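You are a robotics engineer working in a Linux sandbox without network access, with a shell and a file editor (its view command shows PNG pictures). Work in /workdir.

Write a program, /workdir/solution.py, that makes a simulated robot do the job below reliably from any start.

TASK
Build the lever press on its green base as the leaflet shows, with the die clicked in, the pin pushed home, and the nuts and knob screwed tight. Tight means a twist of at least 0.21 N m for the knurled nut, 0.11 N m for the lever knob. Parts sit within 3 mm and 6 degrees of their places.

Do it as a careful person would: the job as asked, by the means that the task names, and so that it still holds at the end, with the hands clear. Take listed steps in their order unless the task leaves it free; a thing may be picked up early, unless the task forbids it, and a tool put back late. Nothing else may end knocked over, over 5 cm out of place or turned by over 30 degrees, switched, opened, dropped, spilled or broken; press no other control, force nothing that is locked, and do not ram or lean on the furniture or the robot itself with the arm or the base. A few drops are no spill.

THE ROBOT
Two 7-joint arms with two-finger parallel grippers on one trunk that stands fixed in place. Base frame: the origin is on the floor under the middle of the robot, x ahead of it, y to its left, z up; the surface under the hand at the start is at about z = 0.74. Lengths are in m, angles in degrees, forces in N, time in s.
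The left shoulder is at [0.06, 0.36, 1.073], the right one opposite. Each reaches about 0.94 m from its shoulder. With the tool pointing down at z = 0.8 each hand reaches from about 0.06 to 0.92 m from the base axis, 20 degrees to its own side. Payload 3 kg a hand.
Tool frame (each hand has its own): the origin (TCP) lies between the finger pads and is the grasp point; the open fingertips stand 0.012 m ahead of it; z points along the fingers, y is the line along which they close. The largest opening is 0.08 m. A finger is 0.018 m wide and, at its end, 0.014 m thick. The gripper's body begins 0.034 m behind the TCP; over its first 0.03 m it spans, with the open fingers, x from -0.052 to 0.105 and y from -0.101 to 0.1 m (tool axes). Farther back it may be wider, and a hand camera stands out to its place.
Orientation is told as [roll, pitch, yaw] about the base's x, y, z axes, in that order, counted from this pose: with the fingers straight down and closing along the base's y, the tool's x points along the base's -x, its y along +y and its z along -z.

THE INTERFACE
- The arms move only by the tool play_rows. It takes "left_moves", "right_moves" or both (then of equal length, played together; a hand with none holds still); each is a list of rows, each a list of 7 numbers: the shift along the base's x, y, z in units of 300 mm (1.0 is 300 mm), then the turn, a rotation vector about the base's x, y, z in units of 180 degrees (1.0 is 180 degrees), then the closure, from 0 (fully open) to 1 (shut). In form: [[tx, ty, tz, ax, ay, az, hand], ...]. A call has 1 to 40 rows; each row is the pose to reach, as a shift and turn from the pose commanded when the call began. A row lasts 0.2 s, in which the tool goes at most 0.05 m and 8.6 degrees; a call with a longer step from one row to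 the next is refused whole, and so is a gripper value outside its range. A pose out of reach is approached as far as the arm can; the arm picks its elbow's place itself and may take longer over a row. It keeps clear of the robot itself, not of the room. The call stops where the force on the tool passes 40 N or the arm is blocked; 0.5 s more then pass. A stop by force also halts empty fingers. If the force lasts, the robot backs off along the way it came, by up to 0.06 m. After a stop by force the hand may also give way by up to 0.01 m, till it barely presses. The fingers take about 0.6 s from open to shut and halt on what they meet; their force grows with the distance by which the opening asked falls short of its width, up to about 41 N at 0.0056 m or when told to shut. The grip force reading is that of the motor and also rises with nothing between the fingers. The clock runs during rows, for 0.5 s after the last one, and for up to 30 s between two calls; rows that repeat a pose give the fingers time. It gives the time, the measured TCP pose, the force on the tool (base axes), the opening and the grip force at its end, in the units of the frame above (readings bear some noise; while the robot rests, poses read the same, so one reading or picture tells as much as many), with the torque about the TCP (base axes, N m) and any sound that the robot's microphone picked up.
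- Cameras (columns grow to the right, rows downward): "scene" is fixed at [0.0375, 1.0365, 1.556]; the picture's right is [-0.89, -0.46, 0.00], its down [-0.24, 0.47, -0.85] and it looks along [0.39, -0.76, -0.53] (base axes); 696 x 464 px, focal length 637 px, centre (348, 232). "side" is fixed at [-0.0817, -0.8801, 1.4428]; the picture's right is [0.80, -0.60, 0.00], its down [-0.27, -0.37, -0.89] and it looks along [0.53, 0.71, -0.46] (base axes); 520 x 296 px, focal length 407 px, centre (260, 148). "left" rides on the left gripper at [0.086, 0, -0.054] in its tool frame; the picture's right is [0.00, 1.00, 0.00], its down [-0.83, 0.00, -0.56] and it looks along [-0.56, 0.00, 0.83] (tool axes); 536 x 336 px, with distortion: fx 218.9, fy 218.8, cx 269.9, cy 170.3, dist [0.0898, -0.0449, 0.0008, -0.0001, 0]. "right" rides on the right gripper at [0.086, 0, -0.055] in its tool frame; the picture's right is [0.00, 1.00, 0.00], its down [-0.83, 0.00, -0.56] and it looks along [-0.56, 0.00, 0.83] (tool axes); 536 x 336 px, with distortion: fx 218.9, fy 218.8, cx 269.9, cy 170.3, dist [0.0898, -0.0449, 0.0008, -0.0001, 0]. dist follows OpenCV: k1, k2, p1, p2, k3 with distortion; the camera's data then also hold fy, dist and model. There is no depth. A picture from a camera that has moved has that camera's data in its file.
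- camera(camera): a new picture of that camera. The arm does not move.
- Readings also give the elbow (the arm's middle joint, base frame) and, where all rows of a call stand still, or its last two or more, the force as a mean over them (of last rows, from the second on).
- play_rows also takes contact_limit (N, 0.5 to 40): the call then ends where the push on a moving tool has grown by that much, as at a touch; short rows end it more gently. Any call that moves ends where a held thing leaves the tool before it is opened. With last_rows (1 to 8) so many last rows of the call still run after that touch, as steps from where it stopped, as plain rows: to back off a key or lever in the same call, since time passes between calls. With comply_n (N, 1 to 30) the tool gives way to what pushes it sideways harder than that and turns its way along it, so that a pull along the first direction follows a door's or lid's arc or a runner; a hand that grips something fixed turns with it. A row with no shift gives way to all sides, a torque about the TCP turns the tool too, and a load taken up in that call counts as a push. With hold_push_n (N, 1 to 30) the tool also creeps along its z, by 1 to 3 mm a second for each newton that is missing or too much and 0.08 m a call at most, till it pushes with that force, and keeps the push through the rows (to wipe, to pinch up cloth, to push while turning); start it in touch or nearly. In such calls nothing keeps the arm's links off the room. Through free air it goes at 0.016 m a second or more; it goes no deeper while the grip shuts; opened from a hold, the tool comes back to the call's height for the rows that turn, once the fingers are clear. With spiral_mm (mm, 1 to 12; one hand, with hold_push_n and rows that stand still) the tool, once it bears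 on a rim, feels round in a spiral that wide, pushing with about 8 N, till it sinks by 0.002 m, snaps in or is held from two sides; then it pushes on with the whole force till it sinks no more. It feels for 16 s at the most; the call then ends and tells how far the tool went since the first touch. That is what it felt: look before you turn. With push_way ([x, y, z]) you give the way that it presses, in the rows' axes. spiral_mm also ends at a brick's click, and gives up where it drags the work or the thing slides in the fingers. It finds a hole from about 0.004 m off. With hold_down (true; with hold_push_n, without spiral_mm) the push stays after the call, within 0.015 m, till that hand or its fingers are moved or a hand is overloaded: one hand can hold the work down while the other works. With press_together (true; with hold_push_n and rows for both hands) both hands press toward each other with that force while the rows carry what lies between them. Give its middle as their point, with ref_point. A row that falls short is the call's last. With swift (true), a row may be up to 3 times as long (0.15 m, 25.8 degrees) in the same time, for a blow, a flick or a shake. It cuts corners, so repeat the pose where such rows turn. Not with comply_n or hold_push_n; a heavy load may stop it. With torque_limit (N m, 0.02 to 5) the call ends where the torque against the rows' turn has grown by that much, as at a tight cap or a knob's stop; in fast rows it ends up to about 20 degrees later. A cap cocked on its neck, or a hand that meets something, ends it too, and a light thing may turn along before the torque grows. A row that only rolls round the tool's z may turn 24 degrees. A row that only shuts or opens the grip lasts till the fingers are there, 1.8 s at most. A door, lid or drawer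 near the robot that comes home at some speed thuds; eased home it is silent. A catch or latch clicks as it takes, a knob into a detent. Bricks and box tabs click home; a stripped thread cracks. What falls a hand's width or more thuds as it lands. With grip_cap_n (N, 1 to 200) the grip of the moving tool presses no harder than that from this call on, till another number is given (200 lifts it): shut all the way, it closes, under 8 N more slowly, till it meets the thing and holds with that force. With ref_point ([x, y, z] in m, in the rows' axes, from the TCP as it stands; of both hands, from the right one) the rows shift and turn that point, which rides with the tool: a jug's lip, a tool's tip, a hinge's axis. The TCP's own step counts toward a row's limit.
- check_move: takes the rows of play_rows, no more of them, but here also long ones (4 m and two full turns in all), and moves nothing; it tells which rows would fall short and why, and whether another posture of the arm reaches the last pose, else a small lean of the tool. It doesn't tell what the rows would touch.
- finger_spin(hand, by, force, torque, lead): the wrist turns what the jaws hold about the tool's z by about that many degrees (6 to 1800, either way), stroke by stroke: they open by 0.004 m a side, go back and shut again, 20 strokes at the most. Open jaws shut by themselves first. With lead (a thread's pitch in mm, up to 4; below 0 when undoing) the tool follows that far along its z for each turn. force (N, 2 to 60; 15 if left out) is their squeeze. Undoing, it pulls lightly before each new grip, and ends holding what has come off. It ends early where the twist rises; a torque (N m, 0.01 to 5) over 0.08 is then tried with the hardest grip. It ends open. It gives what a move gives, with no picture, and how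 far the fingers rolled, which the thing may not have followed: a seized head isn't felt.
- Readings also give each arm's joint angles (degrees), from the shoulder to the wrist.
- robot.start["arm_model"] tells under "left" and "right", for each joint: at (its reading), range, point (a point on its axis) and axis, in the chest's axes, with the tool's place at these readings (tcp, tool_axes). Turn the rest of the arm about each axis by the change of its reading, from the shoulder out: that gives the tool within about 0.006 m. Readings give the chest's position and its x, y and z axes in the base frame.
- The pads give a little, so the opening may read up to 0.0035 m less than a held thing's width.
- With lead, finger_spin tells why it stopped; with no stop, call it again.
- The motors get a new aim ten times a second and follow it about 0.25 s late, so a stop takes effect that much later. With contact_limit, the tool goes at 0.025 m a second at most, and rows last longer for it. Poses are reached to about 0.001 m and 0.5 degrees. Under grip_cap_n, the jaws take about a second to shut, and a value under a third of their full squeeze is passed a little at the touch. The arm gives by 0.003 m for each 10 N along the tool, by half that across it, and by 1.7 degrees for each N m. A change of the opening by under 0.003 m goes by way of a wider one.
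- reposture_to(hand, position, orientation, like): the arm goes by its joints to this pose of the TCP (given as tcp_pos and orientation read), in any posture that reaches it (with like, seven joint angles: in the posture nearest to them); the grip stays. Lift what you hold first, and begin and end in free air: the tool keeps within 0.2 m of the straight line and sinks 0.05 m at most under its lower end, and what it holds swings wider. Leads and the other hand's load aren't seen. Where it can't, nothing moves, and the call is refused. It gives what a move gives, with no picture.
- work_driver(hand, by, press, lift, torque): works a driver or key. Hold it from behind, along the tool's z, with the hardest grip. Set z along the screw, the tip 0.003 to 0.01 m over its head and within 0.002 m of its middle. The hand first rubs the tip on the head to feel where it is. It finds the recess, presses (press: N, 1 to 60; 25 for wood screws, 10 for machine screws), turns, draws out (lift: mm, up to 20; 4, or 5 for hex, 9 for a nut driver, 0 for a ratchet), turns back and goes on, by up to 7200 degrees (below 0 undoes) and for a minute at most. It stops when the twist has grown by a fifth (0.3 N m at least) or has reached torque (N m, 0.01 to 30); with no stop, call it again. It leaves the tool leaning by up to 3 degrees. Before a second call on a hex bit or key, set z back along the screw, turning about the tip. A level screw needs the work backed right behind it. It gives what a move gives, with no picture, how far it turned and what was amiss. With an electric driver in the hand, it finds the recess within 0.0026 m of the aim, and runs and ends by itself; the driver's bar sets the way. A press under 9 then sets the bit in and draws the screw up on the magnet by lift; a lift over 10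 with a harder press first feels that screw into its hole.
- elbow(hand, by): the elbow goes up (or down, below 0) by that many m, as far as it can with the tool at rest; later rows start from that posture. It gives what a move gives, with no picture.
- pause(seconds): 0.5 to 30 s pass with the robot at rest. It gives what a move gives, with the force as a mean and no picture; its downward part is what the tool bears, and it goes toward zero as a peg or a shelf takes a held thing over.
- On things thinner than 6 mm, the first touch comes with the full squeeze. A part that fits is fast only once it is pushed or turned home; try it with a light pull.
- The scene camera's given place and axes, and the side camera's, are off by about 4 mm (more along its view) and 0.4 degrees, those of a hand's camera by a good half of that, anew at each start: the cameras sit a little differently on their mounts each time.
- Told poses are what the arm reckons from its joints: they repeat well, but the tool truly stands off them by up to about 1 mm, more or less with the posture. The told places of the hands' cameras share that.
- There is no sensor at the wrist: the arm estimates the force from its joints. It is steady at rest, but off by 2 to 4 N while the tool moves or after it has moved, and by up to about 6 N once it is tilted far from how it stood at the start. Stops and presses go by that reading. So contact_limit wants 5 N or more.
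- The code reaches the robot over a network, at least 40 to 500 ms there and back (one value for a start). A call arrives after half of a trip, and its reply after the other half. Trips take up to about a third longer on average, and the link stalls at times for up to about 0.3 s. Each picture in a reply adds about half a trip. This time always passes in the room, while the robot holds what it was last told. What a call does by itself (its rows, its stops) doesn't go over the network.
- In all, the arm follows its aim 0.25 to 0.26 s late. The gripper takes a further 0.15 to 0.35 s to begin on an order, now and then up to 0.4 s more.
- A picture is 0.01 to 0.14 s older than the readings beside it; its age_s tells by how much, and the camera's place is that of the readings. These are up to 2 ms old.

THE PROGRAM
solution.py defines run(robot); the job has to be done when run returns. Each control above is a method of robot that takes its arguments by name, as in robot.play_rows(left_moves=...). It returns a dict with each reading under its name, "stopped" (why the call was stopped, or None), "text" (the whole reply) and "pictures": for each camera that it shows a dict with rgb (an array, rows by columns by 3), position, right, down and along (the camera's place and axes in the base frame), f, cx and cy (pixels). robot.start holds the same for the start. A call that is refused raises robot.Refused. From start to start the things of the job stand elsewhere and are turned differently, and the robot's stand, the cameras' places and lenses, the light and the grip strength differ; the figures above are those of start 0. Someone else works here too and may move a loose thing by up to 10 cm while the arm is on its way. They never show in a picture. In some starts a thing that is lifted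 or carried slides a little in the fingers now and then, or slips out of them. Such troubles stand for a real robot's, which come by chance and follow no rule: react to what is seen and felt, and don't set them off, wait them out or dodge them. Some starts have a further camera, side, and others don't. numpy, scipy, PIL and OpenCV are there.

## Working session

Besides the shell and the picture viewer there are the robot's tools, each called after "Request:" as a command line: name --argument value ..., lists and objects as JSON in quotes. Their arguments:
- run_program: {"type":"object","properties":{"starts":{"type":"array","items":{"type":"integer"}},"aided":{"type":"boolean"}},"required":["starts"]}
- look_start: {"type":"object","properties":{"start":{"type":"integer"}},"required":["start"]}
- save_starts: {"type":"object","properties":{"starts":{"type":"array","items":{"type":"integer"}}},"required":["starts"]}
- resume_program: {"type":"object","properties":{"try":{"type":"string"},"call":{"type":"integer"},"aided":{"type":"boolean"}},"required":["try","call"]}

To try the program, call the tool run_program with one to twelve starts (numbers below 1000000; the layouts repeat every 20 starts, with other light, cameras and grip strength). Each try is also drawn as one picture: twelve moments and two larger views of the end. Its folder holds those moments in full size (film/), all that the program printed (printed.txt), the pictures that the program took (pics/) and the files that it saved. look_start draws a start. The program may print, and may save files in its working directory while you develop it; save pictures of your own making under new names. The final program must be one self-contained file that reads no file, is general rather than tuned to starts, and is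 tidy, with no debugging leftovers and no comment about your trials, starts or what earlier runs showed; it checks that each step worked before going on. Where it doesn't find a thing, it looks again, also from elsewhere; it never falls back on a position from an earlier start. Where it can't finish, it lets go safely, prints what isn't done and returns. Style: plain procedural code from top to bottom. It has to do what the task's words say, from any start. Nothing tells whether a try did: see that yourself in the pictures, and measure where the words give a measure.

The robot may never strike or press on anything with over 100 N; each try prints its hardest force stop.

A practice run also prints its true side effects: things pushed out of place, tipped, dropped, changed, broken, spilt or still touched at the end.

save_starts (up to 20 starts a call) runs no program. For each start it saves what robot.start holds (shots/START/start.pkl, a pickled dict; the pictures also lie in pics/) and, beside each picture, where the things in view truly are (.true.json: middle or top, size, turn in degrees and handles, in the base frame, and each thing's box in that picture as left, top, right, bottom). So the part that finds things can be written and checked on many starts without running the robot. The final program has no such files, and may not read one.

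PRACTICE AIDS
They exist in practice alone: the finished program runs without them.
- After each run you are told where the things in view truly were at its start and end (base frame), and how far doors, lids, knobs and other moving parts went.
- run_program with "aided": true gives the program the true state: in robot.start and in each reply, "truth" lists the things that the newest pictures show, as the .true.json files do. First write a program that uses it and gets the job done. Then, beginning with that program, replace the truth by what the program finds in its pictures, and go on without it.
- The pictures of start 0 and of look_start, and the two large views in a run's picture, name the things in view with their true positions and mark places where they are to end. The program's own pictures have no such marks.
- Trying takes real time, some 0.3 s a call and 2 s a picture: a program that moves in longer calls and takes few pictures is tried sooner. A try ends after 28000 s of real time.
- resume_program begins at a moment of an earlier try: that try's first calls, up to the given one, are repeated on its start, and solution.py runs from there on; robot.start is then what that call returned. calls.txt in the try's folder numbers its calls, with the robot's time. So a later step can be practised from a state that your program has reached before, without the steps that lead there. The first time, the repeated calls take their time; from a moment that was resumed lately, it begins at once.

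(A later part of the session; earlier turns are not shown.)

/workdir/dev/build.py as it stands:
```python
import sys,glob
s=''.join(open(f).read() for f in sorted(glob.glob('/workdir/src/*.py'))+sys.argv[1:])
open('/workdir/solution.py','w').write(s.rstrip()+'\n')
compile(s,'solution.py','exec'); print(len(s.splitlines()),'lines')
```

```bash
cd /workdir && cat src/h_survey.py
```

```text
# ---------------------------------------------------------------- looking round

def note(kind, pose, fitted=False):
    state["things"].append({"kind": kind, "pose": pose, "fitted": fitted})
    if on_stand(kind, pose):
        state["stands"].append((STANDS[kind], pose))
    return state["things"][-1]


def forget(thing):
    state["things"] = [other for other in state["things"] if other is not thing]
    state["last seen"][thing["kind"]] = thing["pose"][:3, 3]


def facing(point, distance, yaw=0.0, pitch=0.0):
    """The tool pose from which the camera sees the point in the clear part of its picture."""
    return tool_at(point, yaw, pitch) @ frame(0.45 * distance - 86, 0, 55 - 0.893 * distance)


def overhead(x, y, yaw=0.0):
    """The tool pose from which the camera looks down on a place of the bench."""
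    return tool_at((x, y, state["bench"] + 260), yaw, 20) @ frame(-86, 0, 55)


def nearer_hand(point):
    return min(HANDS, key=lambda hand: size(point - SHOULDER[hand]))


def look_from(hand, poses):
    """Views from the poses, each brought within the arm's reach."""
    views, points = [], obstacles() if state["things"] else np.zeros((0, 3))
    for pose in poses:
        for _ in range(4):
            outward = (pose[:3, 3] - SHOULDER[hand]) * [1, 1, 0]
            length = stretch(hand, pose)
            pose = shifted(pose, outward / size(outward) * (np.clip(length, 240, 690) - length))
        while gaps(pose, WIDE, points).min() < 15 and pose[2, 3] < state["bench"] + 330:
            pose = shifted(pose, UP * 15)
        make_ready(hand)
        if reachable(hand, pose):
            state["jaws"][hand] = WIDE
            travel(hand, pose)
            views.append(look(hand))
    return views


def remounted(hand, views, mount):
    state["mount"][hand] = mount
    return [dict(view, pose=view["tool"] @ mount) for view in views]


def find_base():
    """The base's rough pose, seen from high up."""
    bench, views = state["bench"], []
    for x, y in ((550, 150), (430, 60), (650, 250), (450, 400)):
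        for hand in HANDS:
            seen = look_from(hand, [tool_at((x, y * SIDE[hand], bench + 310), 0, 15)])
            views += remounted(hand, seen, mount_from_fingers(seen)) if seen else []
        found = find(views, "base", frame(z=bench), (200, -550), (950, 550), 3)
        score, base = max(found, key=first, default=(0, None))
        if score > 0.5:
            return base
    raise Mishap("the green base was not found")


def sweep(hand, base, rows=(-205, -110, -15), columns=(100, 300), yaw=0.0):
    """Views from above of the bench on this hand's side of the base."""
    spots = [(x, y * SIDE[hand]) for k, y in enumerate(columns) for x in rows[::(-1) ** k]]
    return look_from(hand, [overhead(*(base[:2, 3] + spot), -yaw * SIDE[hand]) for spot in spots])


def overlaps(kind, pose):
    """Whether the part at this pose would be where a known thing is."""
    middles = apply(pose, [piece["corners"].mean(0) for piece in SHAPES[kind] if "corners" in piece])
    for other, place in neighbours(pose):
        if other is STANDS.get(kind) and on_stand(kind, pose):
            continue
        local, apart = apply(inv(place), middles), (place - pose)[:3, 3]
        depth = min((local @ piece["planes"][:, :3].T + piece["planes"][:, 3]).max(1).min()
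                    for piece in other if "planes" in piece)
        if depth < 1 or (other is not SHAPES["base"] and size(apart[:2]) < 15 and abs(apart[2]) < 25):
            return True
    return False


def find_on_bench(views, kind, rest, count):
    middle = state["base"][:2, 3]
    return find(views, kind, rest, middle - (290, 510), middle + (260, 410), count)


def spot_parts(views):
    """Notes the parts that stand ready on the bench, the clearest first."""
    found = [(score, kind, pose) for kind in GRIPS for score, pose in find_on_bench(
        views, kind, frame(z=state["bench"] + ON_STAND.get(kind, 0)), 14 if kind in ROUND else 4)]
    for score, kind, pose in sorted(found, key=first, reverse=True):
        if score > 0.42 and missing(kind) and not overlaps(kind, pose):
            note(kind, pose)


def ways_to_lie(kind):
    """The part at rest on the bench, on the base and on its stand."""
    rests = [shifted(resting(kind, pitch, roll), UP * (state["bench"] + level))
             for pitch, roll, _ in RESTS[kind] for level in (0, 14)]
    return rests + [frame(z=state["bench"] + ON_STAND[kind])] if kind in ON_STAND else rests


def without_known_things(views):
    """The views, with the things that are accounted for marked so that they catch no attention."""
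    known = [(PILLARS + LABEL if shape is SHAPES["base"] else shape, pose) for shape, pose in scenery()[:len(state["things"])]]
    for view in views:
        covers = [cover_of(view, shape, pose, 1) for shape, pose in known if apply(inv(view["pose"]), pose[:3, 3])[2] > 110]
        view["unexplained"] = view["mask"] * (sum(covers) == 0)
    return views


def how_it_lies(views, kind, point):
    """The likeliest pose of a part that lies near the point, flat or leaning on something, after its score."""
    shape = SHAPES[kind]
    span = np.ptp(corners_of(shape), axis=0).max() / 2 + 30

    def candidates(rests):
        found = [item for rest in rests for item in find(views, kind, rest, point[:2] - span, point[:2] + span, 2)]
        return [pose for _, pose in sorted(found, key=first, reverse=True)[:6]]

    flat = candidates(ways_to_lie(kind))
    leaning = candidates([shifted(resting(kind, pitch, roll, lean), UP * state["bench"])
                          for pitch, roll, _ in RESTS[kind][:2] for lean in (-36, -22, -10, 10, 22, 36)])
    results = [(0.0, 0.0, None)]
    for poses, twists, doubt in ((flat, freedom(1, 1, 0.3, yaw=1), 0), (flat + leaning, freedom(*[3] * 6), 0.1)):
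        for pose in poses:
            seen, others, middle = visible_shape(kind, pose), neighbours(pose), middle_of(shape, pose)
            if doubt:
                tipped = [twisted(pose, np.r_[0, 0, 0, tip], middle) for tip in shift_grid(4, 4)]
                pose = search(views, seen, tipped, shift_grid(9, 1.5, np.eye(3)), others)[0]
            pose, score = refine(views, seen, pose, twists, others, (5, 4, 3, 2, 1.5), middle)
            if not overlaps(kind, pose):
                score = score * rise(colour_score(views, seen, pose), -0.3, 0.4) - doubt
                blank_side_up = kind == "die" and tilt_of(pose) > 135
                results.append((score - 0.16 * blank_side_up, score, pose))
    return max(results, key=first)[1:]


def ever_wider_views(near):
    """Batches of views: round a place, if one is given, then over the bench and round the press."""
    base = state["base"]
    if near is not None:
        yield look_from(nearer_hand(near), [overhead(near[0] + x, near[1] + y)
                                            for x, y in ((-90, -60), (-90, 60), (20, 60), (20, -60))])
    for hand in HANDS:
        yield sweep(hand, base)
    for hand in HANDS:
        yield look_from(hand, [facing(apply(base, (0, 0, 20)), 250, yaw, -15) for yaw in (-70, 0, 70)])
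    for hand in HANDS:
        yield sweep(hand, base, (-240, -150, -60, 30), (30, 190, 350), 25)


def look_for(kind):
    """Looks for parts of this kind that are missing, in whatever way they may lie."""
    near, examined = state["last seen"].pop(kind, None), []
    batches = ever_wider_views(near)
    while missing(kind) and (views := next(batches, None)) is not None:
        found, suspects = [], []
        for rest in ways_to_lie(kind):
            for score, pose in find_on_bench(without_known_things(views), kind, rest, 10 if kind in ROUND else 4):
                far = 0 if near is None else rise(size((pose[:3, 3] - near)[:2]), 130, 400)
                found.append((score / (1 + far + 1.5 * overlaps(kind, pose)), middle_of(SHAPES[kind], pose)))
        for score, point in sorted(found, key=first, reverse=True):
            if score > 0.12 and all(size((point - other)[:2]) > 22 for other in examined + suspects):
                suspects.append(point)
        for point in suspects[:3]:
            if missing(kind):
                hand = nearer_hand(point)
                close = look_from(hand, [facing(point, 190, yaw - 20 * SIDE[hand], pitch)
                                         for yaw, pitch in ((-70, -5), (0, 22), (0, -15), (70, -5))])
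                score, pose = how_it_lies(without_known_things(close), kind, point)
                examined.append(point)
                if score > 0.42:
                    note(kind, pose)


def get_to_know_bench():
    """Finds the base, calibrates both cameras on it, and finds the leaflet and the parts."""
    state.update(things=[], stands=[])
    base, views, places = find_base(), [], []
    for hand in ("right", "left"):
        seen = look_from(hand, [facing(apply(base, (0, 0, 20)), 230, yaw, pitch)
                                for yaw, pitch in ((0, 22), (0, 0), (0, -25), (-65, 0), (65, 0))])
        if len(seen) < 3:
            raise Mishap(f"the {hand} hand cannot look at the base")
        seen = remounted(hand, seen, mount_from_fingers(seen))
        base = search(seen, SHAPES["base"], [base, base @ frame(yaw=180)], shift_grid(12, 1.5))[0]
        base = refine(seen, SHAPES["base"], base, freedom(3, 3, 3, yaw=2))[0]
        mount, base = calibrate(seen, state["mount"][hand], base)
        places.append(base)
        views += remounted(hand, seen, mount) + sweep(hand, base)
    base = twisted(places[0], twist_between(*places) / 2)
    state.update(base=base, bench=base[2, 3], leaflet=find_leaflet(views, base))
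    note("base", base, fitted=True)
    spot_parts(views)
    state["worktop"] = np.vstack([apply(pose, corners_of(shape))[:, :2] for shape, pose in scenery()])
    for kind in GRIPS:
        look_for(kind)
```

```bash
cd /workdir && cat dev/log.py && cat dev/plansim.py && cat dev/liesim.py && cat dev/fumble.py && cat dev/sum.sh dev/ed.py
```

```text
# ======== development logging (not part of the final program)
import pickle, time, builtins, traceback, os
np.set_printoptions(precision=1,suppress=True,linewidth=200)
LOG=open('log.txt','w'); NC=[0]; TR={'r':[]}
def log(*a): builtins.print(f'#{NC[0]}',*a,file=LOG,flush=True)
def print(*a): log('PRINT',*a); ('Trying again:' in a or 'heard' in a[0]) or builtins.print(f'#{NC[0]}',*[str(x)[:70] for x in a])
def rel(p): return np.r_[p[:3,3]-state['base'][:3,3],yaw_of(p),tilt_of(p)] if 'base' in state else p[:3,3]
def tr(k): return [(np.array(t['centre'])*1000-state['base'][:3,3]).round().tolist()+[t['yaw'],t['tilt']] for t in TR.get('now',[]) if t['name'].endswith(k)]
class Spy:
    def __init__(s,r): s.r=r; s.start=r.start; s.Refused=r.Refused
    def __getattr__(s,c):
        def f(**a):
            NC[0]+=1
            try: r=getattr(s.r,c)(**a)
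            except s.Refused as e: log('REFUSED',c,e); raise
            if c=='camera' and 'truth' in r: TR['now']=r['truth']
            if c=='check_move' and 'short' in r['text']: log('check',r['text'][-150:])
            if c=='reposture_to': log('REPOSTURE',a['hand'],state['readings'][a['hand']+'_joint angles'],'->',r[a['hand']+'_joint angles'],r['stopped'])
            if c=='play_rows':
                h='left' if 'left_moves' in a else 'right'; o={k:round(v,2) for k,v in a.items() if 'moves' not in k and k!='push_way'}
                x=[l[:100] for l in r['text'].split('\n') if not l.startswith(('left_','right_','chest','t:','left joints','right joints')) and 'so far' not in l]
                if o or x: log('  play',h[0],len(a[h+'_moves']),o,'t',r['t'],np.array(r[h+'_tcp_pos'])*1000-(state['base'][:3,3] if 'base' in state else 0),r[h+'_orientation'],'F',r[h+'_ft_force'],'Mz',r[h+'_moment'][2],'w',round(r[h+'_grip_width']*1000,1),r[h+'_gripper_force'],*x,*([r[h+'_joint angles']] if x and not o else []))
                if any('heard' in l and 'snap' not in l for l in x): print(*[l for l in x if 'heard' in l])
            return r
        return f
def wrap(name,after=None,before=None):
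    g=globals()[name]
    def f(*a,**k):
        if before: before(*a,**k)
        t=time.process_time(); r=g(*a,**k)
        if after: after(r,time.process_time()-t,*a,**k)
        return r
    globals()[name]=f
def _view(r,t,picture,tcp,op,mount):
    d={k:v for k,v in picture.items() if k!='rgb'}; d.update(png=cv2.imencode('.png',picture['rgb'])[1],tcp_mm=tcp,opening=op,mount=mount,truth=TR.get('now'),
        load=state['load'] or {},things=state['things'],base=state.get('base'))
    pickle.dump(d,open(f'v{NC[0]:04d}.pkl','wb'))
def dump(tag,**k): pickle.dump(dict({a:b for a,b in state.items() if a not in('robot','readings')},**k),open(f's{NC[0]:04d}_{tag}.pkl','wb'))
wrap('make_view',_view)
wrap('search',lambda r,t,*a,**k: TR.update(s=TR.get('s',[])[-5:]+[round(float(r[1]),2)]))
wrap('refine',lambda r,t,*a,**k: TR.update(r=TR['r'][-7:]+[r]))
wrap('spot_parts',lambda r,t,*a,**k: log('spot',round(t),'s',[(x['kind'],*rel(x['pose']).round().astype(int).tolist()[:4]) for x in state['things'][1:]],'missing',[k for k in GRIPS if missing(k)]))
wrap('how_it_lies',lambda r,t,v,k,p: log('LIES',k,len(v),'views at',p-state['base'][:3,3],'score %.2f'%r[0],r[1] is not None and (middle_of(SHAPES[k],r[1])-state['base'][:3,3],rel(r[1])[3:],rank_of(k,r[1])),tr(k),round(t),'s'))
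wrap('get_to_know_bench',lambda r,t: log('base',state['base'][:3,3],round(yaw_of(state['base']),2),'leaflet',None if state['leaflet'] is None else rel(state['leaflet'])))
wrap('next_transfer',lambda r,t,step: log('PLAN',r['thing']['kind'],r['hand'],'final' if r['final'] else 'RELAY','cost',round(r['cost'],1),'pick',rel(r['pick']),'put',rel(r['put']),'gripcost',r['grip']['cost'],round(t,1),'s',np.array(state['readings'][r['hand']+'_joint angles']).round()))
wrap('low_way',lambda r,t,l,a,b: log('  way',len(r),'z',sorted({round(p[2,3]-state['bench']) for p in r}),round(t,1),'s'))
wrap('grasp',lambda r,t,h,thing,g,f: log('  took',twist_between(np.eye(4),state['load']['held']@g['square']),'w',round(opening(h),1),'scores',[round(x[1],2) for x in TR['r'][-3:]],tr(thing['kind'])))
def _slid(r,t,v):
    L=state['load']; k=L['thing']['kind']; bel=middle_of(SHAPES[k],v['tool']@L['held'])
    T=sorted([x for x in TR.get('now',[]) if x['name'].endswith(k)],key=lambda x: size(np.array(x['centre'])*1000-bel))[:1]
    log('  SLID' if r else '  held',k,L['slid'][[0,1,2,4,5]],'near',twist_between(np.eye(4),inv(v['tool'])@TR['r'][-2][0])[[0,1,2,4]],'scores',TR['s'][-3],TR['s'][-1],'w',round(v['opening'],1),*[((np.array(x['centre'])*1000-bel)@v['tool'][:3,:3],x['tilt']) for x in T])
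wrap('has_slid',_slid)
wrap('line_up',lambda r,t,s,e: log('  lineup',twist_between(e,r),'%.2f'%TR['r'][-1][1]))
wrap('seen_gap',lambda r,t,s,h: log('  CHECK',s.kind,r,'home %.2f'%TR['r'][-2][1],twist_between(short_of_place(s,0),TR['r'][-2][0]),'raised %.2f'%TR['r'][-1][1],twist_between(short_of_place(s,0),TR['r'][-1][0])[:3],tr(s.kind)))
wrap('fit',None,lambda step: dump(step[0],step=[k for k,s in enumerate(STEPS) if s is step][0]))
wrap('next_transfer',None,lambda step: dump('plan',step=[k for k,s in enumerate(STEPS) if s is step][0]))
_run=run
def run(robot):
    try: _run(Spy(robot))
    except Exception: log(traceback.format_exc()); builtins.print(traceback.format_exc()[-400:])
    log('END cpu',round(time.process_time()),'t',state['readings']['t'])
exec(open('/workdir/dev/off.py').read())
import json
BASES={0:(645,90),3:(645,90),6:(645,90),18:(645,90),1:(595,40),2:(495,90),10:(495,90),4:(695,90),12:(695,90),19:(695,90),5:(645,-10),15:(645,-10),7:(495,-60),8:(645,140),9:(695,-10),11:(695,140),13:(595,140),16:(595,140),14:(495,-10),17:(495,40)}
reachable=lambda *a: True
make_ready=lambda h: None
CAL=pickle.load(open('dev/cal.pkl','rb'))
def setup(n):
    B=frame(*BASES[n],740); state.update({'last seen':{}},base=B,bench=740.,things=[],stands=[],shunned=[],load=None); note('base',B,True)
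    old=[f for f in glob.glob('runs/0*_start*/s*_die.pkl') if int(f.split('start')[1].split('/')[0])%20==n]
    if old:
        S=pickle.load(open(old[0],'rb')); state['leaflet']=S['leaflet']; state.update(base=S['base'],bench=S['bench'],things=[])
        for t in S['things']: note(t['kind'],t['pose'],t['fitted'])
    else:
        T={(t['name'],tuple(t['centre'])):t for f in glob.glob(f'shots/{n}/pics/*.true.json') for d in [json.load(open(f))] for t in (d if isinstance(d,list) else d['things'])}
        for t in T.values():
            k=t['name'].split()[-1]
            if k in GRIPS: note(k,truepose(t))
        r=[k for k in CAL if k[0].endswith(f'start{n}')]
        if r: state['leaflet']=find_leaflet([mkview(f,{k[1]:CAL[k][0] for k in r}) for f in glob.glob(r[0][0]+'/sur_*')+glob.glob(r[0][0]+'/base_*')],B)
        else: state['leaflet']=frame(max(np.vstack([points_of(*i) for i in scenery()])[:,0].max()+12,B[0,3]+109),B[1,3],740)
    state["worktop"] = np.vstack([apply(pose, corners_of(shape))[:, :2] for shape, pose in scenery()])
def rel(p): return np.r_[p[:3,3]-state['base'][:3,3],yaw_of(p),180-tilt_of(p)].round().astype(int)
def simulate(step,verbose=False):
    out=[]
    for k in range(5):
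        t=time.time()
        try: p=next_transfer(step)
        except Mishap as m: out.append('FAIL %s'%(state['last seen'][step.kind]-state['base'][:3,3]).round()); break
        th=p['thing']; lean=round(180-tilt_of(p['pick']))
        out.append('%s%s%.0f%s'%(p['hand'][0],'' if p['final'] else '>'+th['kind'],p['cost'],'/%d'%lean if lean else '')+(' %s %s %ds'%(rel(p['pick']),rel(p['put']),time.time()-t) if verbose or p['cost']>(21 if th['kind']=='pin' else 13) else ''))
        forget(th)
        if p['final']: break
        note(th['kind'],p['target'])
    note(step.kind,short_of_place(step,0),True)
    return step.kind+':'+','.join(out)
if __name__=='__main__':
  for n in map(int,sys.argv[1:]):
    setup(n); t=time.time()
    print(n,*[simulate(s) for s in STEPS if loose(s.kind)],'%ds'%(time.time()-t),flush=True)
src=open('/workdir/dev/plansim.py').read().split("if __name__")[0]; exec(src)
rng=np.random.default_rng(int(sys.argv[1]))
for kind in sys.argv[2:]:
  for pitch,roll,rank in RESTS[kind][1:]:
    n=int(rng.integers(20)); setup(n)
    idx=[s.kind for s in STEPS].index(kind)
    for s in STEPS[:idx]:
        if loose(s.kind): forget(loose(s.kind)[0])
        note(s.kind,short_of_place(s,0),True)
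    for t in loose(kind): forget(t)
    tree=KDTree(obstacles()[:,:2])
    while 1:
        pose=frame(*(state['base'][:2,3]+rng.uniform(-1,1,2)*(130,200)-(50,0)),state['bench'],rng.uniform(0,360))@resting(kind,pitch,roll)
        if tree.query(points_of(SHAPES[kind],pose)[:,:2])[0].min()>2: break
    note(kind,pose); out=[]
    for k in range(6):
        t=time.time(); p=choose_transfer(loose(kind),True)
        if not p: out.append('FAIL'); break
        fall=fall_from(p['target'],p['grip'])
        out.append('%s%.0f lean%d>%d fall%d r%d %ds'%(p['hand'][0],p['cost'],lean_of(p['pick'])+.5,lean_of(p['put'])+.5,fall,rank_of(kind,p['target']),time.time()-t))
        forget(p['thing'])
        if p['final']: out.append('OK'); break
        state['shunned'].append(p['pick']); T=p['target']
        if rank_of(kind,T)==3:
            ax=p['put'][:3,1]; T=next(q for q in (twisted(T,np.r_[0,0,0,ax*l]) for l in (18,-18,12,-12)) if any(max(like[2,:3]@frame(pitch=a,roll=b)[2,:3] for like in likenesses(kind,q)[:4])>.9995 for a,b,_ in RESTS[kind]))
            T=shifted(T,UP*(state['bench']-apply(T,corners_of(SHAPES[kind]))[:,2].min()))
        note(kind,T)
    print(n,kind,(pitch,roll),rel(pose)[:2],' | '.join(out),flush=True)
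# ======== practice only: opens the hand during some carries, to rehearse picking fallen parts up
FUMBLED=set(); P_FUMBLE=dict.fromkeys(GRIPS,0.3)
_carry=carry
def carry(goal):
    load=state['load']; hand,kind=load['hand'],load['thing']['kind']
    rng=TR.setdefault('rng',np.random.default_rng(int(state['base'][0,3]*1e6)%100000))
    if kind not in FUMBLED and rng.random()<P_FUMBLE[kind]:
        FUMBLED.add(kind)
        poses=way(hand,[state['aim'][hand],*low_way(load,state['aim'][hand],goal)],28); poses+=poses[-1:]*3
        k=int(rng.integers(0,len(poses)-3)); a=max(k-10,0)
        for j in range(0,a,20): play(hand,poses[j:min(j+20,a)])
        rows=rows_of(hand,poses[a:k+4])
        for r in rows[-4:]: r[6]=1-(load['grip']['width']+8)/80
        call('play_rows',**{hand+'_moves':rows}); state['aim'][hand]=poses[k+3]
        log('FUMBLE',kind,rel(poses[k+2]))
        jaws(hand,0)
    _carry(goal)
#!/bin/bash
# short digest of runs: sum.sh 021
for d in /workdir/runs/$1_start*; do echo "== $(basename $d)"; grep -E "PRINT|FUMBLE|SLID|LIES|RELAY|REFUSED|END|Error|left the tool|out of reach|spiral|passed|blocked| check " $d/log.txt | sed -E 's/  +/ /g; s/array//g; s/gripcost.*//; s/ F \[.*\] Mz/ Mz/' | cut -c1-${2:-170}; done
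def sub(f,a,b):
    f='/workdir/src/'+f if '/' not in f else f
    s=open(f).read(); assert s.count(a)==1,(f,s.count(a),a); open(f,'w').write(s.replace(a,b))
def func(f,name,new):
    import re
    f='/workdir/src/'+f; s=open(f).read()
    m=re.search(r'^def '+name+r'\(.*?(?=^\S|\Z)',s[0:],re.S|re.M)
    i=m.start(); m2=re.search(r'^\S',s[i+1:][s[i+1:].index('\n'):],re.M)
    j=len(s) if not m2 else i+1+s[i+1:].index('\n')+m2.start()
    open(f,'w').write(s[:i]+(new.strip('\n')+'\n\n\n' if new.strip() else '')+s[j:])
```

```bash
cd /workdir && export OMP_NUM_THREADS=1 && (python dev/plansim.py 0 1 2 3 4 5 6 7 8 9 > /tmp/p1.txt 2>&1 & python dev/plansim.py 10 11 12 13 14 15 16 17 18 19 > /tmp/p2.txt 2>&1; wait); cat /tmp/p1.txt /tmp/p2.txt | cut -c1-420; python dev/build.py dev/log.py
```

```text
0 die:l7 seat:l3 seat:l4 spring:l5 spring:l4 bar:l1 buffer:l4 buffer:r5 punch:l0 bridge:r2 washer:l6 washer:r6 nut:l1 nut:r1 lever:r3 pin:l13 knob:l0 10s
1 die:r7 seat:l3 seat:l3 spring:l5 spring:r5 bar:l1 buffer:l4 buffer:r4 punch:l0 bridge:r3 washer:l6 washer:l7 nut:l1 nut:r1 lever:r>pin15,r3 pin:r13 knob:r0 13s
2 die:l9 seat:r3 seat:r3 spring:l5 spring:r5 bar:l1 buffer:l4 buffer:r5 punch:r1 bridge:l1 washer:l6 washer:r6 nut:l1 nut:l1 lever:r>pin16,r3 pin:r13 knob:l1 13s
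3 die:l7 seat:l3 seat:l3 spring:l5 spring:r7 bar:l1 buffer:l4 buffer:r5 punch:l0 bridge:l1 washer:l6 washer:r6 nut:l1 nut:r1 lever:l3 pin:r15 knob:l0 10s
4 die:l7 seat:l3 seat:l9/6 spring:l5 spring:l5 bar:l1 buffer:l4 buffer:l5 punch:l0 bridge:r>bridge5,l1 washer:l6 washer:r6 nut:l2 nut:r1 lever:r6 pin:l14 knob:r0 14s
5 die:l7 seat:r3 seat:l4 spring:l5 spring:r5 bar:l2 buffer:l4 buffer:r4 punch:l0 bridge:r3 washer:l6 washer:l7 nut:l1 nut:l5 lever:r>pin15,r10/6 pin:r13 knob:r0 14s
6 die:l8 seat:l3 seat:r3 spring:l5 spring:l5 bar:l1 buffer:l4 buffer:l4 punch:l0 bridge:r3 washer:l6 washer:r6 nut:l1 nut:r2 lever:l>pin21,r5 pin:l13 knob:l0 21s
7 die:r8 seat:l3 seat:r4 spring:r5 spring:r5 bar:l1 buffer:l4 buffer:l4 punch:r0 bridge:r1 washer:l6 washer:l7 nut:r1 nut:l1 lever:l>pin16,r12 pin:l13 knob:l1 14s
8 die:l8 seat:l3 seat:r3 spring:l6 spring:l6 bar:l>pin17,l1 buffer:l5 buffer:l6 punch:l0 bridge:l1 washer:l6 washer:r6 nut:l2 nut:r1 lever:r4 pin:l13 knob:l0 11s
9 die:l10 seat:r3 seat:r3 spring:l5 spring:r5 bar:l1 buffer:l4 buffer:l5 punch:l0 bridge:r3 washer:l6 washer:r6 nut:l0 nut:l3 lever:r>pin17,r5 pin:r14 knob:r0 12s
10 die:r7 seat:l3 seat:r6 spring:l5 spring:r6 bar:l2 buffer:r5 buffer:r6 punch:l0 bridge:l1 washer:l6 washer:l7 nut:l1 nut:l8 lever:r5 pin:r13 knob:l1 23s
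11 die:l7 seat:l4 seat:l7 spring:l5 spring:l5 bar:l1 buffer:l4 buffer:l4 punch:l0 bridge:r>bridge3,l1 washer:l6 washer:l7 nut:l0 nut:l3 lever:l5 pin:l14 knob:l0 12s
12 die:l8 seat:l3 seat:l3 spring:l5 spring:l8/6 bar:l>bar7,l1 buffer:l4 buffer:l5 punch:l0 bridge:r>bridge7,l>pin20,l1 washer:l6 washer:r6 nut:l0 nut:l1 lever:r6 pin:l14 knob:r0 18s
13 die:l10 seat:l3 seat:l3 spring:l5 spring:l6 bar:r>pin25/36 [-122  -12   16   92   36] [-124 -167   16   90   36] 3s,l1 buffer:l4 buffer:l4 punch:l0 bridge:l2 washer:l6 washer:r6 nut:l1 nut:r1 lever:r3 pin:l13 knob:l0 15s
14 die:r8 seat:l3 seat:r3 spring:l5 spring:l5 bar:r2 buffer:l4 buffer:l4 punch:l0 bridge:l>nut5,r1 washer:l6 washer:l7 nut:l1 nut:l1 lever:r5 pin:l13 knob:r0 16s
15 die:l7 seat:l3 seat:r3 spring:l5 spring:r5 bar:r1 buffer:l4 buffer:l4 punch:l0 bridge:r2 washer:r6 washer:r6 nut:r1 nut:r2 lever:l>pin16,r5 pin:r13 9s
16 die:r7 seat:l3 seat:l3 spring:l5 spring:l5 bar:l>bar11/12,l1 buffer:l5 buffer:r4 punch:l0 bridge:l2 washer:l6 washer:r6 nut:l1 nut:l1 lever:r5 pin:l19 knob:r1 15s
17 die:l7 seat:l3 seat:l5 spring:r5 spring:l5 bar:r1 buffer:l4 buffer:l10 punch:r1 bridge:r>nut7,l1 washer:l6 washer:l7 nut:l1 nut:r1 lever:r4 pin:l13 knob:r1 20s
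18 die:l7 seat:l3 seat:r3 spring:l5 spring:r5 bar:l3 buffer:l4 buffer:l6 punch:l0 bridge:l1 washer:l6 washer:r6 nut:l1 nut:r>nut9/12,r1 lever:r5 pin:l14 knob:r0 25s
19 die:l10 seat:l3 seat:l3 spring:l5 spring:l6 bar:l>nut7/6,l1 buffer:l4 buffer:l5 punch:l0 bridge:r>bridge4,l1 washer:l6 washer:r6 nut:l0 nut:r1 lever:r7 pin:l14 knob:r0 18s
1726 lines
```

Request:
run_program --starts '[75,76,82,84,85,88,97,98]'

```text
start 75: the program ran to its end; ended at 1156 s after 681 calls; force stops 0; side effects: none; picture: runs/023_start75/film.png
truly, at the start (base frame, m): spring seat middle [0.755, 0.128, 0.744], turned 33.0 degrees; return spring middle [0.527, -0.158, 0.757], turned 48.0 degrees; rubber buffer middle [0.672, 0.171, 0.746], turned 33.0 degrees; thick washer middle [0.575, -0.207, 0.76], turned -82.0 degrees; spring seat middle [0.506, -0.203, 0.744], turned -4.0 degrees; return spring middle [0.593, 0.233, 0.757], turned -9.0 degrees; rubber buffer middle [0.776, 0.269, 0.746], turned 10.0 degrees; thick washer middle [0.581, -0.256, 0.76], turned -82.0 degrees; slide bar middle [0.503, 0.196, 0.747], turned 86.0 degrees; punch middle [0.567, 0.09, 0.78], turned -119.0 degrees; press bridge middle [0.697, -0.205, 0.765], turned 131.0 degrees; press lever middle [0.702, -0.334, 0.75], turned 71.0 degrees; pivot pin middle [0.468, -0.058, 0.747], turned -51.0 degrees; nest die middle [0.564, 0.31, 0.75], turned -118.0 degrees; knurled nut middle [0.468, -0.294, 0.748], turned 128.0 degrees; knurled nut middle [0.546, -0.081, 0.748], turned -65.0 degrees
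truly, at the end (base frame, m): spring seat middle [0.645, 0.038, 0.758], turned 37.0 degrees; return spring middle [0.645, -0.057, 0.779], turned 46.0 degrees; rubber buffer middle [0.645, 0.037, 0.816], turned 20.0 degrees; thick washer middle [0.644, -0.058, 0.839], turned -71.0 degrees; spring seat middle [0.645, -0.058, 0.758], turned -14.0 degrees; return spring middle [0.646, 0.038, 0.779], turned -18.0 degrees; rubber buffer middle [0.645, -0.058, 0.816], turned -16.0 degrees; slide bar middle [0.646, -0.01, 0.803], turned 90.0 degrees; punch middle [0.645, -0.01, 0.82], turned -125.0 degrees; press bridge middle [0.659, -0.01, 0.848], turned -90.0 degrees; press lever middle [0.633, -0.009, 0.864], turned -90.0 degrees; pivot pin middle [0.678, -0.019, 0.861], turned 167.0 degrees; nest die middle [0.645, -0.01, 0.758], turned -142.0 degrees; knurled nut middle [0.645, -0.058, 0.85], turned 89.0 degrees; knurled nut middle [0.645, 0.038, 0.85], turned -86.0 degrees; lever knob middle [0.562, -0.009, 0.884], turned -87.0 degrees
#681 The press is built.

start 76: the program ran to its end; ended at 1439 s after 691 calls; force stops 0; side effects: none; picture: runs/023_start76/film.png
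truly, at the start (base frame, m): spring seat middle [0.688, 0.267, 0.744], turned 123.0 degrees; return spring middle [0.724, 0.418, 0.757], turned 95.0 degrees; rubber buffer middle [0.378, 0.102, 0.746], turned 166.0 degrees; thick washer middle [0.475, -0.065, 0.76], turned -105.0 degrees; spring seat middle [0.488, 0.127, 0.744], turned 32.0 degrees; return spring middle [0.634, 0.317, 0.757], turned 135.0 degrees; rubber buffer middle [0.482, 0.23, 0.746], turned 88.0 degrees; thick washer middle [0.462, -0.113, 0.76], turned -105.0 degrees; slide bar middle [0.504, 0.422, 0.747], turned 15.0 degrees; punch middle [0.524, 0.324, 0.78], turned -116.0 degrees; press bridge middle [0.659, -0.103, 0.765], turned 154.0 degrees; press lever middle [0.593, -0.194, 0.75], turned 93.0 degrees; pivot pin middle [0.464, 0.062, 0.747], turned -56.0 degrees; nest die middle [0.444, 0.274, 0.75], turned -103.0 degrees; knurled nut middle [0.718, 0.019, 0.748], turned -135.0 degrees; knurled nut middle [0.362, -0.205, 0.748], turned 130.0 degrees
truly, at the end (base frame, m): spring seat middle [0.595, 0.188, 0.758], turned 110.0 degrees; return spring middle [0.595, 0.188, 0.779], turned 77.0 degrees; rubber buffer middle [0.595, 0.092, 0.816], turned 153.0 degrees; thick washer middle [0.594, 0.188, 0.839], turned -94.0 degrees; spring seat middle [0.595, 0.092, 0.758], turned 15.0 degrees; return spring middle [0.595, 0.092, 0.779], turned 117.0 degrees; rubber buffer middle [0.595, 0.188, 0.816], turned 107.0 degrees; thick washer middle [0.594, 0.092, 0.839], turned -87.0 degrees; slide bar middle [0.595, 0.14, 0.803], turned -90.0 degrees; punch middle [0.595, 0.14, 0.82], turned -134.0 degrees; press bridge middle [0.609, 0.139, 0.848], turned -90.0 degrees; press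 lever middle [0.584, 0.14, 0.864], turned -91.0 degrees; pivot pin middle [0.629, 0.13, 0.861], turned 167.0 degrees; nest die middle [0.595, 0.14, 0.758], turned -127.0 degrees; knurled nut middle [0.595, 0.092, 0.85], turned 121.0 degrees; knurled nut middle [0.595, 0.188, 0.85], turned 85.0 degrees
#691 The press is built.

start 82: the program ran to its end; ended at 1232 s after 724 calls; force stops 0; side effects: none; picture: runs/023_start82/film.png
truly, at the start (base frame, m): spring seat middle [0.387, 0.128, 0.744], turned 113.0 degrees; return spring middle [0.259, 0.302, 0.757], turned -54.0 degrees; rubber buffer middle [0.57, 0.187, 0.746], turned -145.0 degrees; thick washer middle [0.39, -0.039, 0.76], turned -99.0 degrees; spring seat middle [0.388, 0.279, 0.744], turned 150.0 degrees; return spring middle [0.578, 0.373, 0.757], turned -52.0 degrees; rubber buffer middle [0.587, 0.041, 0.746], turned -14.0 degrees; thick washer middle [0.383, -0.088, 0.76], turned -99.0 degrees; slide bar middle [0.506, 0.322, 0.747], turned -76.0 degrees; punch middle [0.307, 0.157, 0.78], turned -76.0 degrees; press bridge middle [0.493, -0.089, 0.765], turned -117.0 degrees; press lever middle [0.553, -0.25, 0.75], turned -90.0 degrees; pivot pin middle [0.33, 0.065, 0.747], turned -66.0 degrees; nest die middle [0.44, 0.417, 0.75], turned 26.0 degrees; knurled nut middle [0.268, -0.063, 0.748], turned 102.0 degrees; knurled nut middle [0.318, -0.199, 0.748], turned 9.0 degrees
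truly, at the end (base frame, m): spring seat middle [0.495, 0.042, 0.758], turned 130.0 degrees; return spring middle [0.495, 0.042, 0.779], turned -66.0 degrees; rubber buffer middle [0.495, 0.138, 0.816], turned -165.0 degrees; thick washer middle [0.494, 0.042, 0.839], turned -105.0 degrees; spring seat middle [0.495, 0.138, 0.758], turned 144.0 degrees; return spring middle [0.495, 0.138, 0.779], turned -94.0 degrees; rubber buffer middle [0.495, 0.042, 0.816], turned -111.0 degrees; thick washer middle [0.494, 0.138, 0.839], turned -81.0 degrees; slide bar middle [0.495, 0.09, 0.803], turned -90.0 degrees; punch middle [0.495, 0.09, 0.82], turned -87.0 degrees; press bridge middle [0.509, 0.09, 0.848], turned -90.0 degrees; press lever middle [0.483, 0.091, 0.864], turned -91.0 degrees; pivot pin middle [0.529, 0.08, 0.861], turned 168.0 degrees; nest die middle [0.495, 0.09, 0.758], turned -10.0 degrees; knurled nut middle [0.495, 0.138, 0.85], turned 45.0 degrees; knurled nut middle [0.495, 0.042, 0.85], turned -60.0 degrees
#724 The press is built.

start 84: the program ran to its end; ended at 1206 s after 700 calls; force stops 0; side effects: none; picture: runs/023_start84/film.png
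truly, at the start (base frame, m): spring seat middle [0.663, 0.27, 0.744], turned -65.0 degrees; return spring middle [0.481, 0.281, 0.757], turned -126.0 degrees; rubber buffer middle [0.755, 0.231, 0.746], turned 18.0 degrees; thick washer middle [0.488, -0.049, 0.76], turned -83.0 degrees; spring seat middle [0.81, 0.092, 0.744], turned -36.0 degrees; return spring middle [0.664, 0.214, 0.757], turned -96.0 degrees; rubber buffer middle [0.831, 0.424, 0.746], turned 15.0 degrees; thick washer middle [0.493, -0.099, 0.76], turned -83.0 degrees; slide bar middle [0.727, 0.353, 0.747], turned 89.0 degrees; punch middle [0.497, 0.024, 0.78], turned -77.0 degrees; press bridge middle [0.783, -0.025, 0.765], turned 100.0 degrees; press lever middle [0.691, -0.177, 0.75], turned 62.0 degrees; pivot pin middle [0.599, -0.044, 0.747], turned -72.0 degrees; nest die middle [0.777, 0.183, 0.75], turned 86.0 degrees; knurled nut middle [0.512, -0.258, 0.748], turned 45.0 degrees; knurled nut middle [0.705, -0.07, 0.748], turned -100.0 degrees
truly, at the end (base frame, m): spring seat middle [0.695, 0.138, 0.758], turned -78.0 degrees; return spring middle [0.695, 0.042, 0.779], turned -114.0 degrees; rubber buffer middle [0.695, 0.138, 0.816], turned 41.0 degrees; thick washer middle [0.694, 0.138, 0.839], turned -70.0 degrees; spring seat middle [0.695, 0.042, 0.758], turned -101.0 degrees; return spring middle [0.695, 0.138, 0.779], turned -95.0 degrees; rubber buffer middle [0.695, 0.042, 0.816], turned -5.0 degrees; thick washer middle [0.695, 0.042, 0.839], turned -78.0 degrees; slide bar middle [0.695, 0.089, 0.803], turned 90.0 degrees; punch middle [0.695, 0.089, 0.82], turned -77.0 degrees; press bridge middle [0.71, 0.09, 0.848], turned -90.0 degrees; press lever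 middle [0.684, 0.091, 0.864], turned -90.0 degrees; pivot pin middle [0.729, 0.082, 0.861], turned 167.0 degrees; nest die middle [0.695, 0.09, 0.758], turned 44.0 degrees; knurled nut middle [0.695, 0.138, 0.85], turned -14.0 degrees; knurled nut middle [0.695, 0.042, 0.85], turned 178.0 degrees
#700 The press is built.

start 85: the program ran to its end; ended at 1388 s after 802 calls; force stops 0; side effects: none; picture: runs/023_start85/film.png
truly, at the start (base frame, m): spring seat middle [0.467, -0.054, 0.744], turned 70.0 degrees; return spring middle [0.516, 0.152, 0.757], turned 86.0 degrees; rubber buffer middle [0.566, -0.08, 0.746], turned 145.0 degrees; thick washer middle [0.44, -0.124, 0.76], turned -86.0 degrees; spring seat middle [0.481, 0.267, 0.744], turned 128.0 degrees; return spring middle [0.413, 0.171, 0.757], turned -87.0 degrees; rubber buffer middle [0.665, 0.215, 0.746], turned -109.0 degrees; thick washer middle [0.443, -0.174, 0.76], turned -86.0 degrees; slide bar middle [0.632, 0.291, 0.747], turned 159.0 degrees; punch middle [0.612, 0.173, 0.78], turned -93.0 degrees; press bridge middle [0.604, -0.249, 0.765], turned 179.0 degrees; press lever middle [0.753, -0.184, 0.75], turned -11.0 degrees; pivot pin middle [0.464, 0.019, 0.747], turned -84.0 degrees; nest die middle [0.752, 0.2, 0.75], turned 24.0 degrees; knurled nut middle [0.703, 0.11, 0.748], turned 95.0 degrees; knurled nut middle [0.761, 0.043, 0.748], turned -21.0 degrees
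truly, at the end (base frame, m): spring seat middle [0.645, 0.038, 0.758], turned 70.0 degrees; return spring middle [0.645, 0.039, 0.779], turned 67.0 degrees; rubber buffer middle [0.645, -0.058, 0.816], turned -167.0 degrees; thick washer middle [0.644, 0.038, 0.839], turned -82.0 degrees; spring seat middle [0.645, -0.059, 0.758], turned 109.0 degrees; return spring middle [0.645, -0.058, 0.779], turned -99.0 degrees; rubber buffer middle [0.645, 0.038, 0.816], turned -141.0 degrees; thick washer middle [0.644, -0.058, 0.839], turned -105.0 degrees; slide bar middle [0.645, -0.01, 0.803], turned 90.0 degrees; punch middle [0.645, -0.01, 0.82], turned -105.0 degrees; press bridge middle [0.659, -0.01, 0.848], turned -90.0 degrees; press lever middle [0.633, -0.01, 0.864], turned -91.0 degrees; pivot pin middle [0.678, -0.019, 0.861], turned 167.0 degrees; nest die middle [0.645, -0.01, 0.758], turned 6.0 degrees; knurled nut middle [0.645, 0.038, 0.85], turned 53.0 degrees; knurled nut middle [0.645, -0.058, 0.85], turned -135.0 degrees
#802 The press is built.

start 88: the program ran to its end; ended at 1082 s after 641 calls; force stops 1, the hardest at 40 N; side effects: none; picture: runs/023_start88/film.png
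truly, at the start (base frame, m): spring seat middle [0.521, 0.076, 0.744], turned 67.0 degrees; return spring middle [0.423, 0.159, 0.757], turned -88.0 degrees; rubber buffer middle [0.723, 0.236, 0.746], turned 72.0 degrees; thick washer middle [0.498, 0.021, 0.76], turned -111.0 degrees; spring seat middle [0.53, 0.468, 0.744], turned 95.0 degrees; return spring middle [0.442, 0.45, 0.757], turned 88.0 degrees; rubber buffer middle [0.733, 0.19, 0.746], turned -120.0 degrees; thick washer middle [0.48, -0.025, 0.76], turned -111.0 degrees; slide bar middle [0.571, 0.372, 0.747], turned -25.0 degrees; punch middle [0.519, 0.247, 0.78], turned -120.0 degrees; press bridge middle [0.6, -0.073, 0.765], turned -121.0 degrees; press lever middle [0.698, -0.197, 0.75], turned -92.0 degrees; pivot pin middle [0.532, 0.141, 0.747], turned -75.0 degrees; nest die middle [0.447, 0.245, 0.75], turned 77.0 degrees; knurled nut middle [0.467, -0.302, 0.748], turned -105.0 degrees; knurled nut middle [0.724, -0.07, 0.748], turned 5.0 degrees
truly, at the end (base frame, m): spring seat middle [0.645, 0.092, 0.758], turned 67.0 degrees; return spring middle [0.645, 0.188, 0.779], turned -78.0 degrees; rubber buffer middle [0.645, 0.188, 0.816], turned 163.0 degrees; thick washer middle [0.644, 0.188, 0.839], turned -93.0 degrees; spring seat middle [0.645, 0.188, 0.758], turned 95.0 degrees; return spring middle [0.645, 0.092, 0.779], turned 46.0 degrees; rubber buffer middle [0.645, 0.092, 0.816], turned 12.0 degrees; thick washer middle [0.644, 0.092, 0.839], turned -101.0 degrees; slide bar middle [0.645, 0.139, 0.803], turned -90.0 degrees; punch middle [0.645, 0.139, 0.82], turned -132.0 degrees; press bridge middle [0.659, 0.139, 0.848], turned -90.0 degrees; press lever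 middle [0.634, 0.14, 0.864], turned -91.0 degrees; pivot pin middle [0.678, 0.131, 0.861], turned 167.0 degrees; nest die middle [0.645, 0.14, 0.758], turned 59.0 degrees; knurled nut middle [0.645, 0.188, 0.85], turned -153.0 degrees; knurled nut middle [0.645, 0.092, 0.85], turned -9.0 degrees
#641 The press is built.

start 97: the program ran to its end; ended at 1475 s after 813 calls; force stops 0; side effects: none; picture: runs/023_start97/film.png
truly, at the start (base frame, m): spring seat middle [0.435, 0.123, 0.744], turned 0.0 degrees; return spring middle [0.248, -0.043, 0.757], turned 41.0 degrees; rubber buffer middle [0.349, 0.381, 0.746], turned -85.0 degrees; thick washer middle [0.334, -0.13, 0.76], turned -112.0 degrees; spring seat middle [0.615, 0.317, 0.744], turned -105.0 degrees; return spring middle [0.306, 0.269, 0.757], turned 114.0 degrees; rubber buffer middle [0.557, 0.199, 0.746], turned 164.0 degrees; thick washer middle [0.315, -0.177, 0.76], turned -112.0 degrees; slide bar middle [0.423, 0.271, 0.747], turned 46.0 degrees; punch middle [0.329, 0.112, 0.78], turned -64.0 degrees; press bridge middle [0.556, -0.1, 0.765], turned -168.0 degrees; press lever middle [0.515, -0.226, 0.75], turned -102.0 degrees; pivot pin middle [0.328, 0.007, 0.747], turned -95.0 degrees; nest die middle [0.514, 0.276, 0.75], turned 8.0 degrees; knurled nut middle [0.32, -0.319, 0.748], turned 44.0 degrees; knurled nut middle [0.583, 0.048, 0.748], turned 53.0 degrees
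truly, at the end (base frame, m): spring seat middle [0.495, -0.008, 0.758], turned -25.0 degrees; return spring middle [0.495, -0.007, 0.779], turned 45.0 degrees; rubber buffer middle [0.495, -0.008, 0.816], turned -84.0 degrees; thick washer middle [0.494, 0.088, 0.839], turned -88.0 degrees; spring seat middle [0.495, 0.088, 0.758], turned -116.0 degrees; return spring middle [0.494, 0.088, 0.779], turned 105.0 degrees; thick washer middle [0.494, -0.008, 0.839], turned -125.0 degrees; slide bar middle [0.495, 0.04, 0.803], turned 90.0 degrees; punch middle [0.495, 0.04, 0.82], turned -75.0 degrees; press bridge middle [0.509, 0.04, 0.848], turned -90.0 degrees; press lever middle [0.484, 0.04, 0.864], turned -90.0 degrees; pivot pin middle [0.528, 0.032, 0.861], turned 166.0 degrees; nest die middle [0.495, 0.04, 0.758], turned -16.0 degrees; knurled nut middle [0.495, -0.008, 0.85], turned -22.0 degrees; knurled nut middle [0.495, 0.088, 0.85], turned -177.0 degrees; lever knob middle [0.412, 0.04, 0.884], turned -102.0 degrees
#813 The press is built.

start 98: the program ran to its end; ended at 1289 s after 662 calls; force stops 0; side effects: none; picture: runs/023_start98/film.png
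truly, at the start (base frame, m): spring seat middle [0.562, 0.038, 0.744], turned -38.0 degrees; return spring middle [0.456, 0.063, 0.757], turned -55.0 degrees; rubber buffer middle [0.518, 0.38, 0.746], turned 42.0 degrees; thick washer middle [0.519, -0.057, 0.76], turned -89.0 degrees; spring seat middle [0.457, 0.156, 0.744], turned 162.0 degrees; return spring middle [0.433, 0.257, 0.757], turned -52.0 degrees; rubber buffer middle [0.451, 0.423, 0.746], turned 142.0 degrees; thick washer middle [0.52, -0.107, 0.76], turned -89.0 degrees; slide bar middle [0.68, 0.254, 0.747], turned -28.0 degrees; punch middle [0.534, 0.124, 0.78], turned -117.0 degrees; press bridge middle [0.633, -0.089, 0.765], turned -179.0 degrees; press lever middle [0.741, -0.234, 0.75], turned 134.0 degrees; pivot pin middle [0.487, 0.007, 0.747], turned -59.0 degrees; nest die middle [0.548, 0.244, 0.75], turned -139.0 degrees; knurled nut middle [0.785, 0.007, 0.748], turned 97.0 degrees; knurled nut middle [0.528, -0.22, 0.748], turned 2.0 degrees
truly, at the end (base frame, m): spring seat middle [0.645, 0.138, 0.758], turned -62.0 degrees; return spring middle [0.645, 0.138, 0.779], turned -30.0 degrees; rubber buffer middle [0.645, 0.137, 0.816], turned 25.0 degrees; thick washer middle [0.644, 0.138, 0.839], turned -83.0 degrees; spring seat middle [0.645, 0.042, 0.758], turned -167.0 degrees; return spring middle [0.644, 0.041, 0.779], turned -57.0 degrees; rubber buffer middle [0.645, 0.042, 0.816], turned 119.0 degrees; thick washer middle [0.644, 0.042, 0.839], turned -93.0 degrees; slide bar middle [0.645, 0.09, 0.803], turned -90.0 degrees; punch middle [0.645, 0.09, 0.82], turned -124.0 degrees; press bridge middle [0.659, 0.089, 0.848], turned -90.0 degrees; press lever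 middle [0.634, 0.09, 0.864], turned -90.0 degrees; pivot pin middle [0.678, 0.081, 0.861], turned 166.0 degrees; nest die middle [0.645, 0.09, 0.758], turned -157.0 degrees; knurled nut middle [0.645, 0.042, 0.85], turned 126.0 degrees; knurled nut middle [0.645, 0.138, 0.85], turned -55.0 degrees
#662 The press is built.
```

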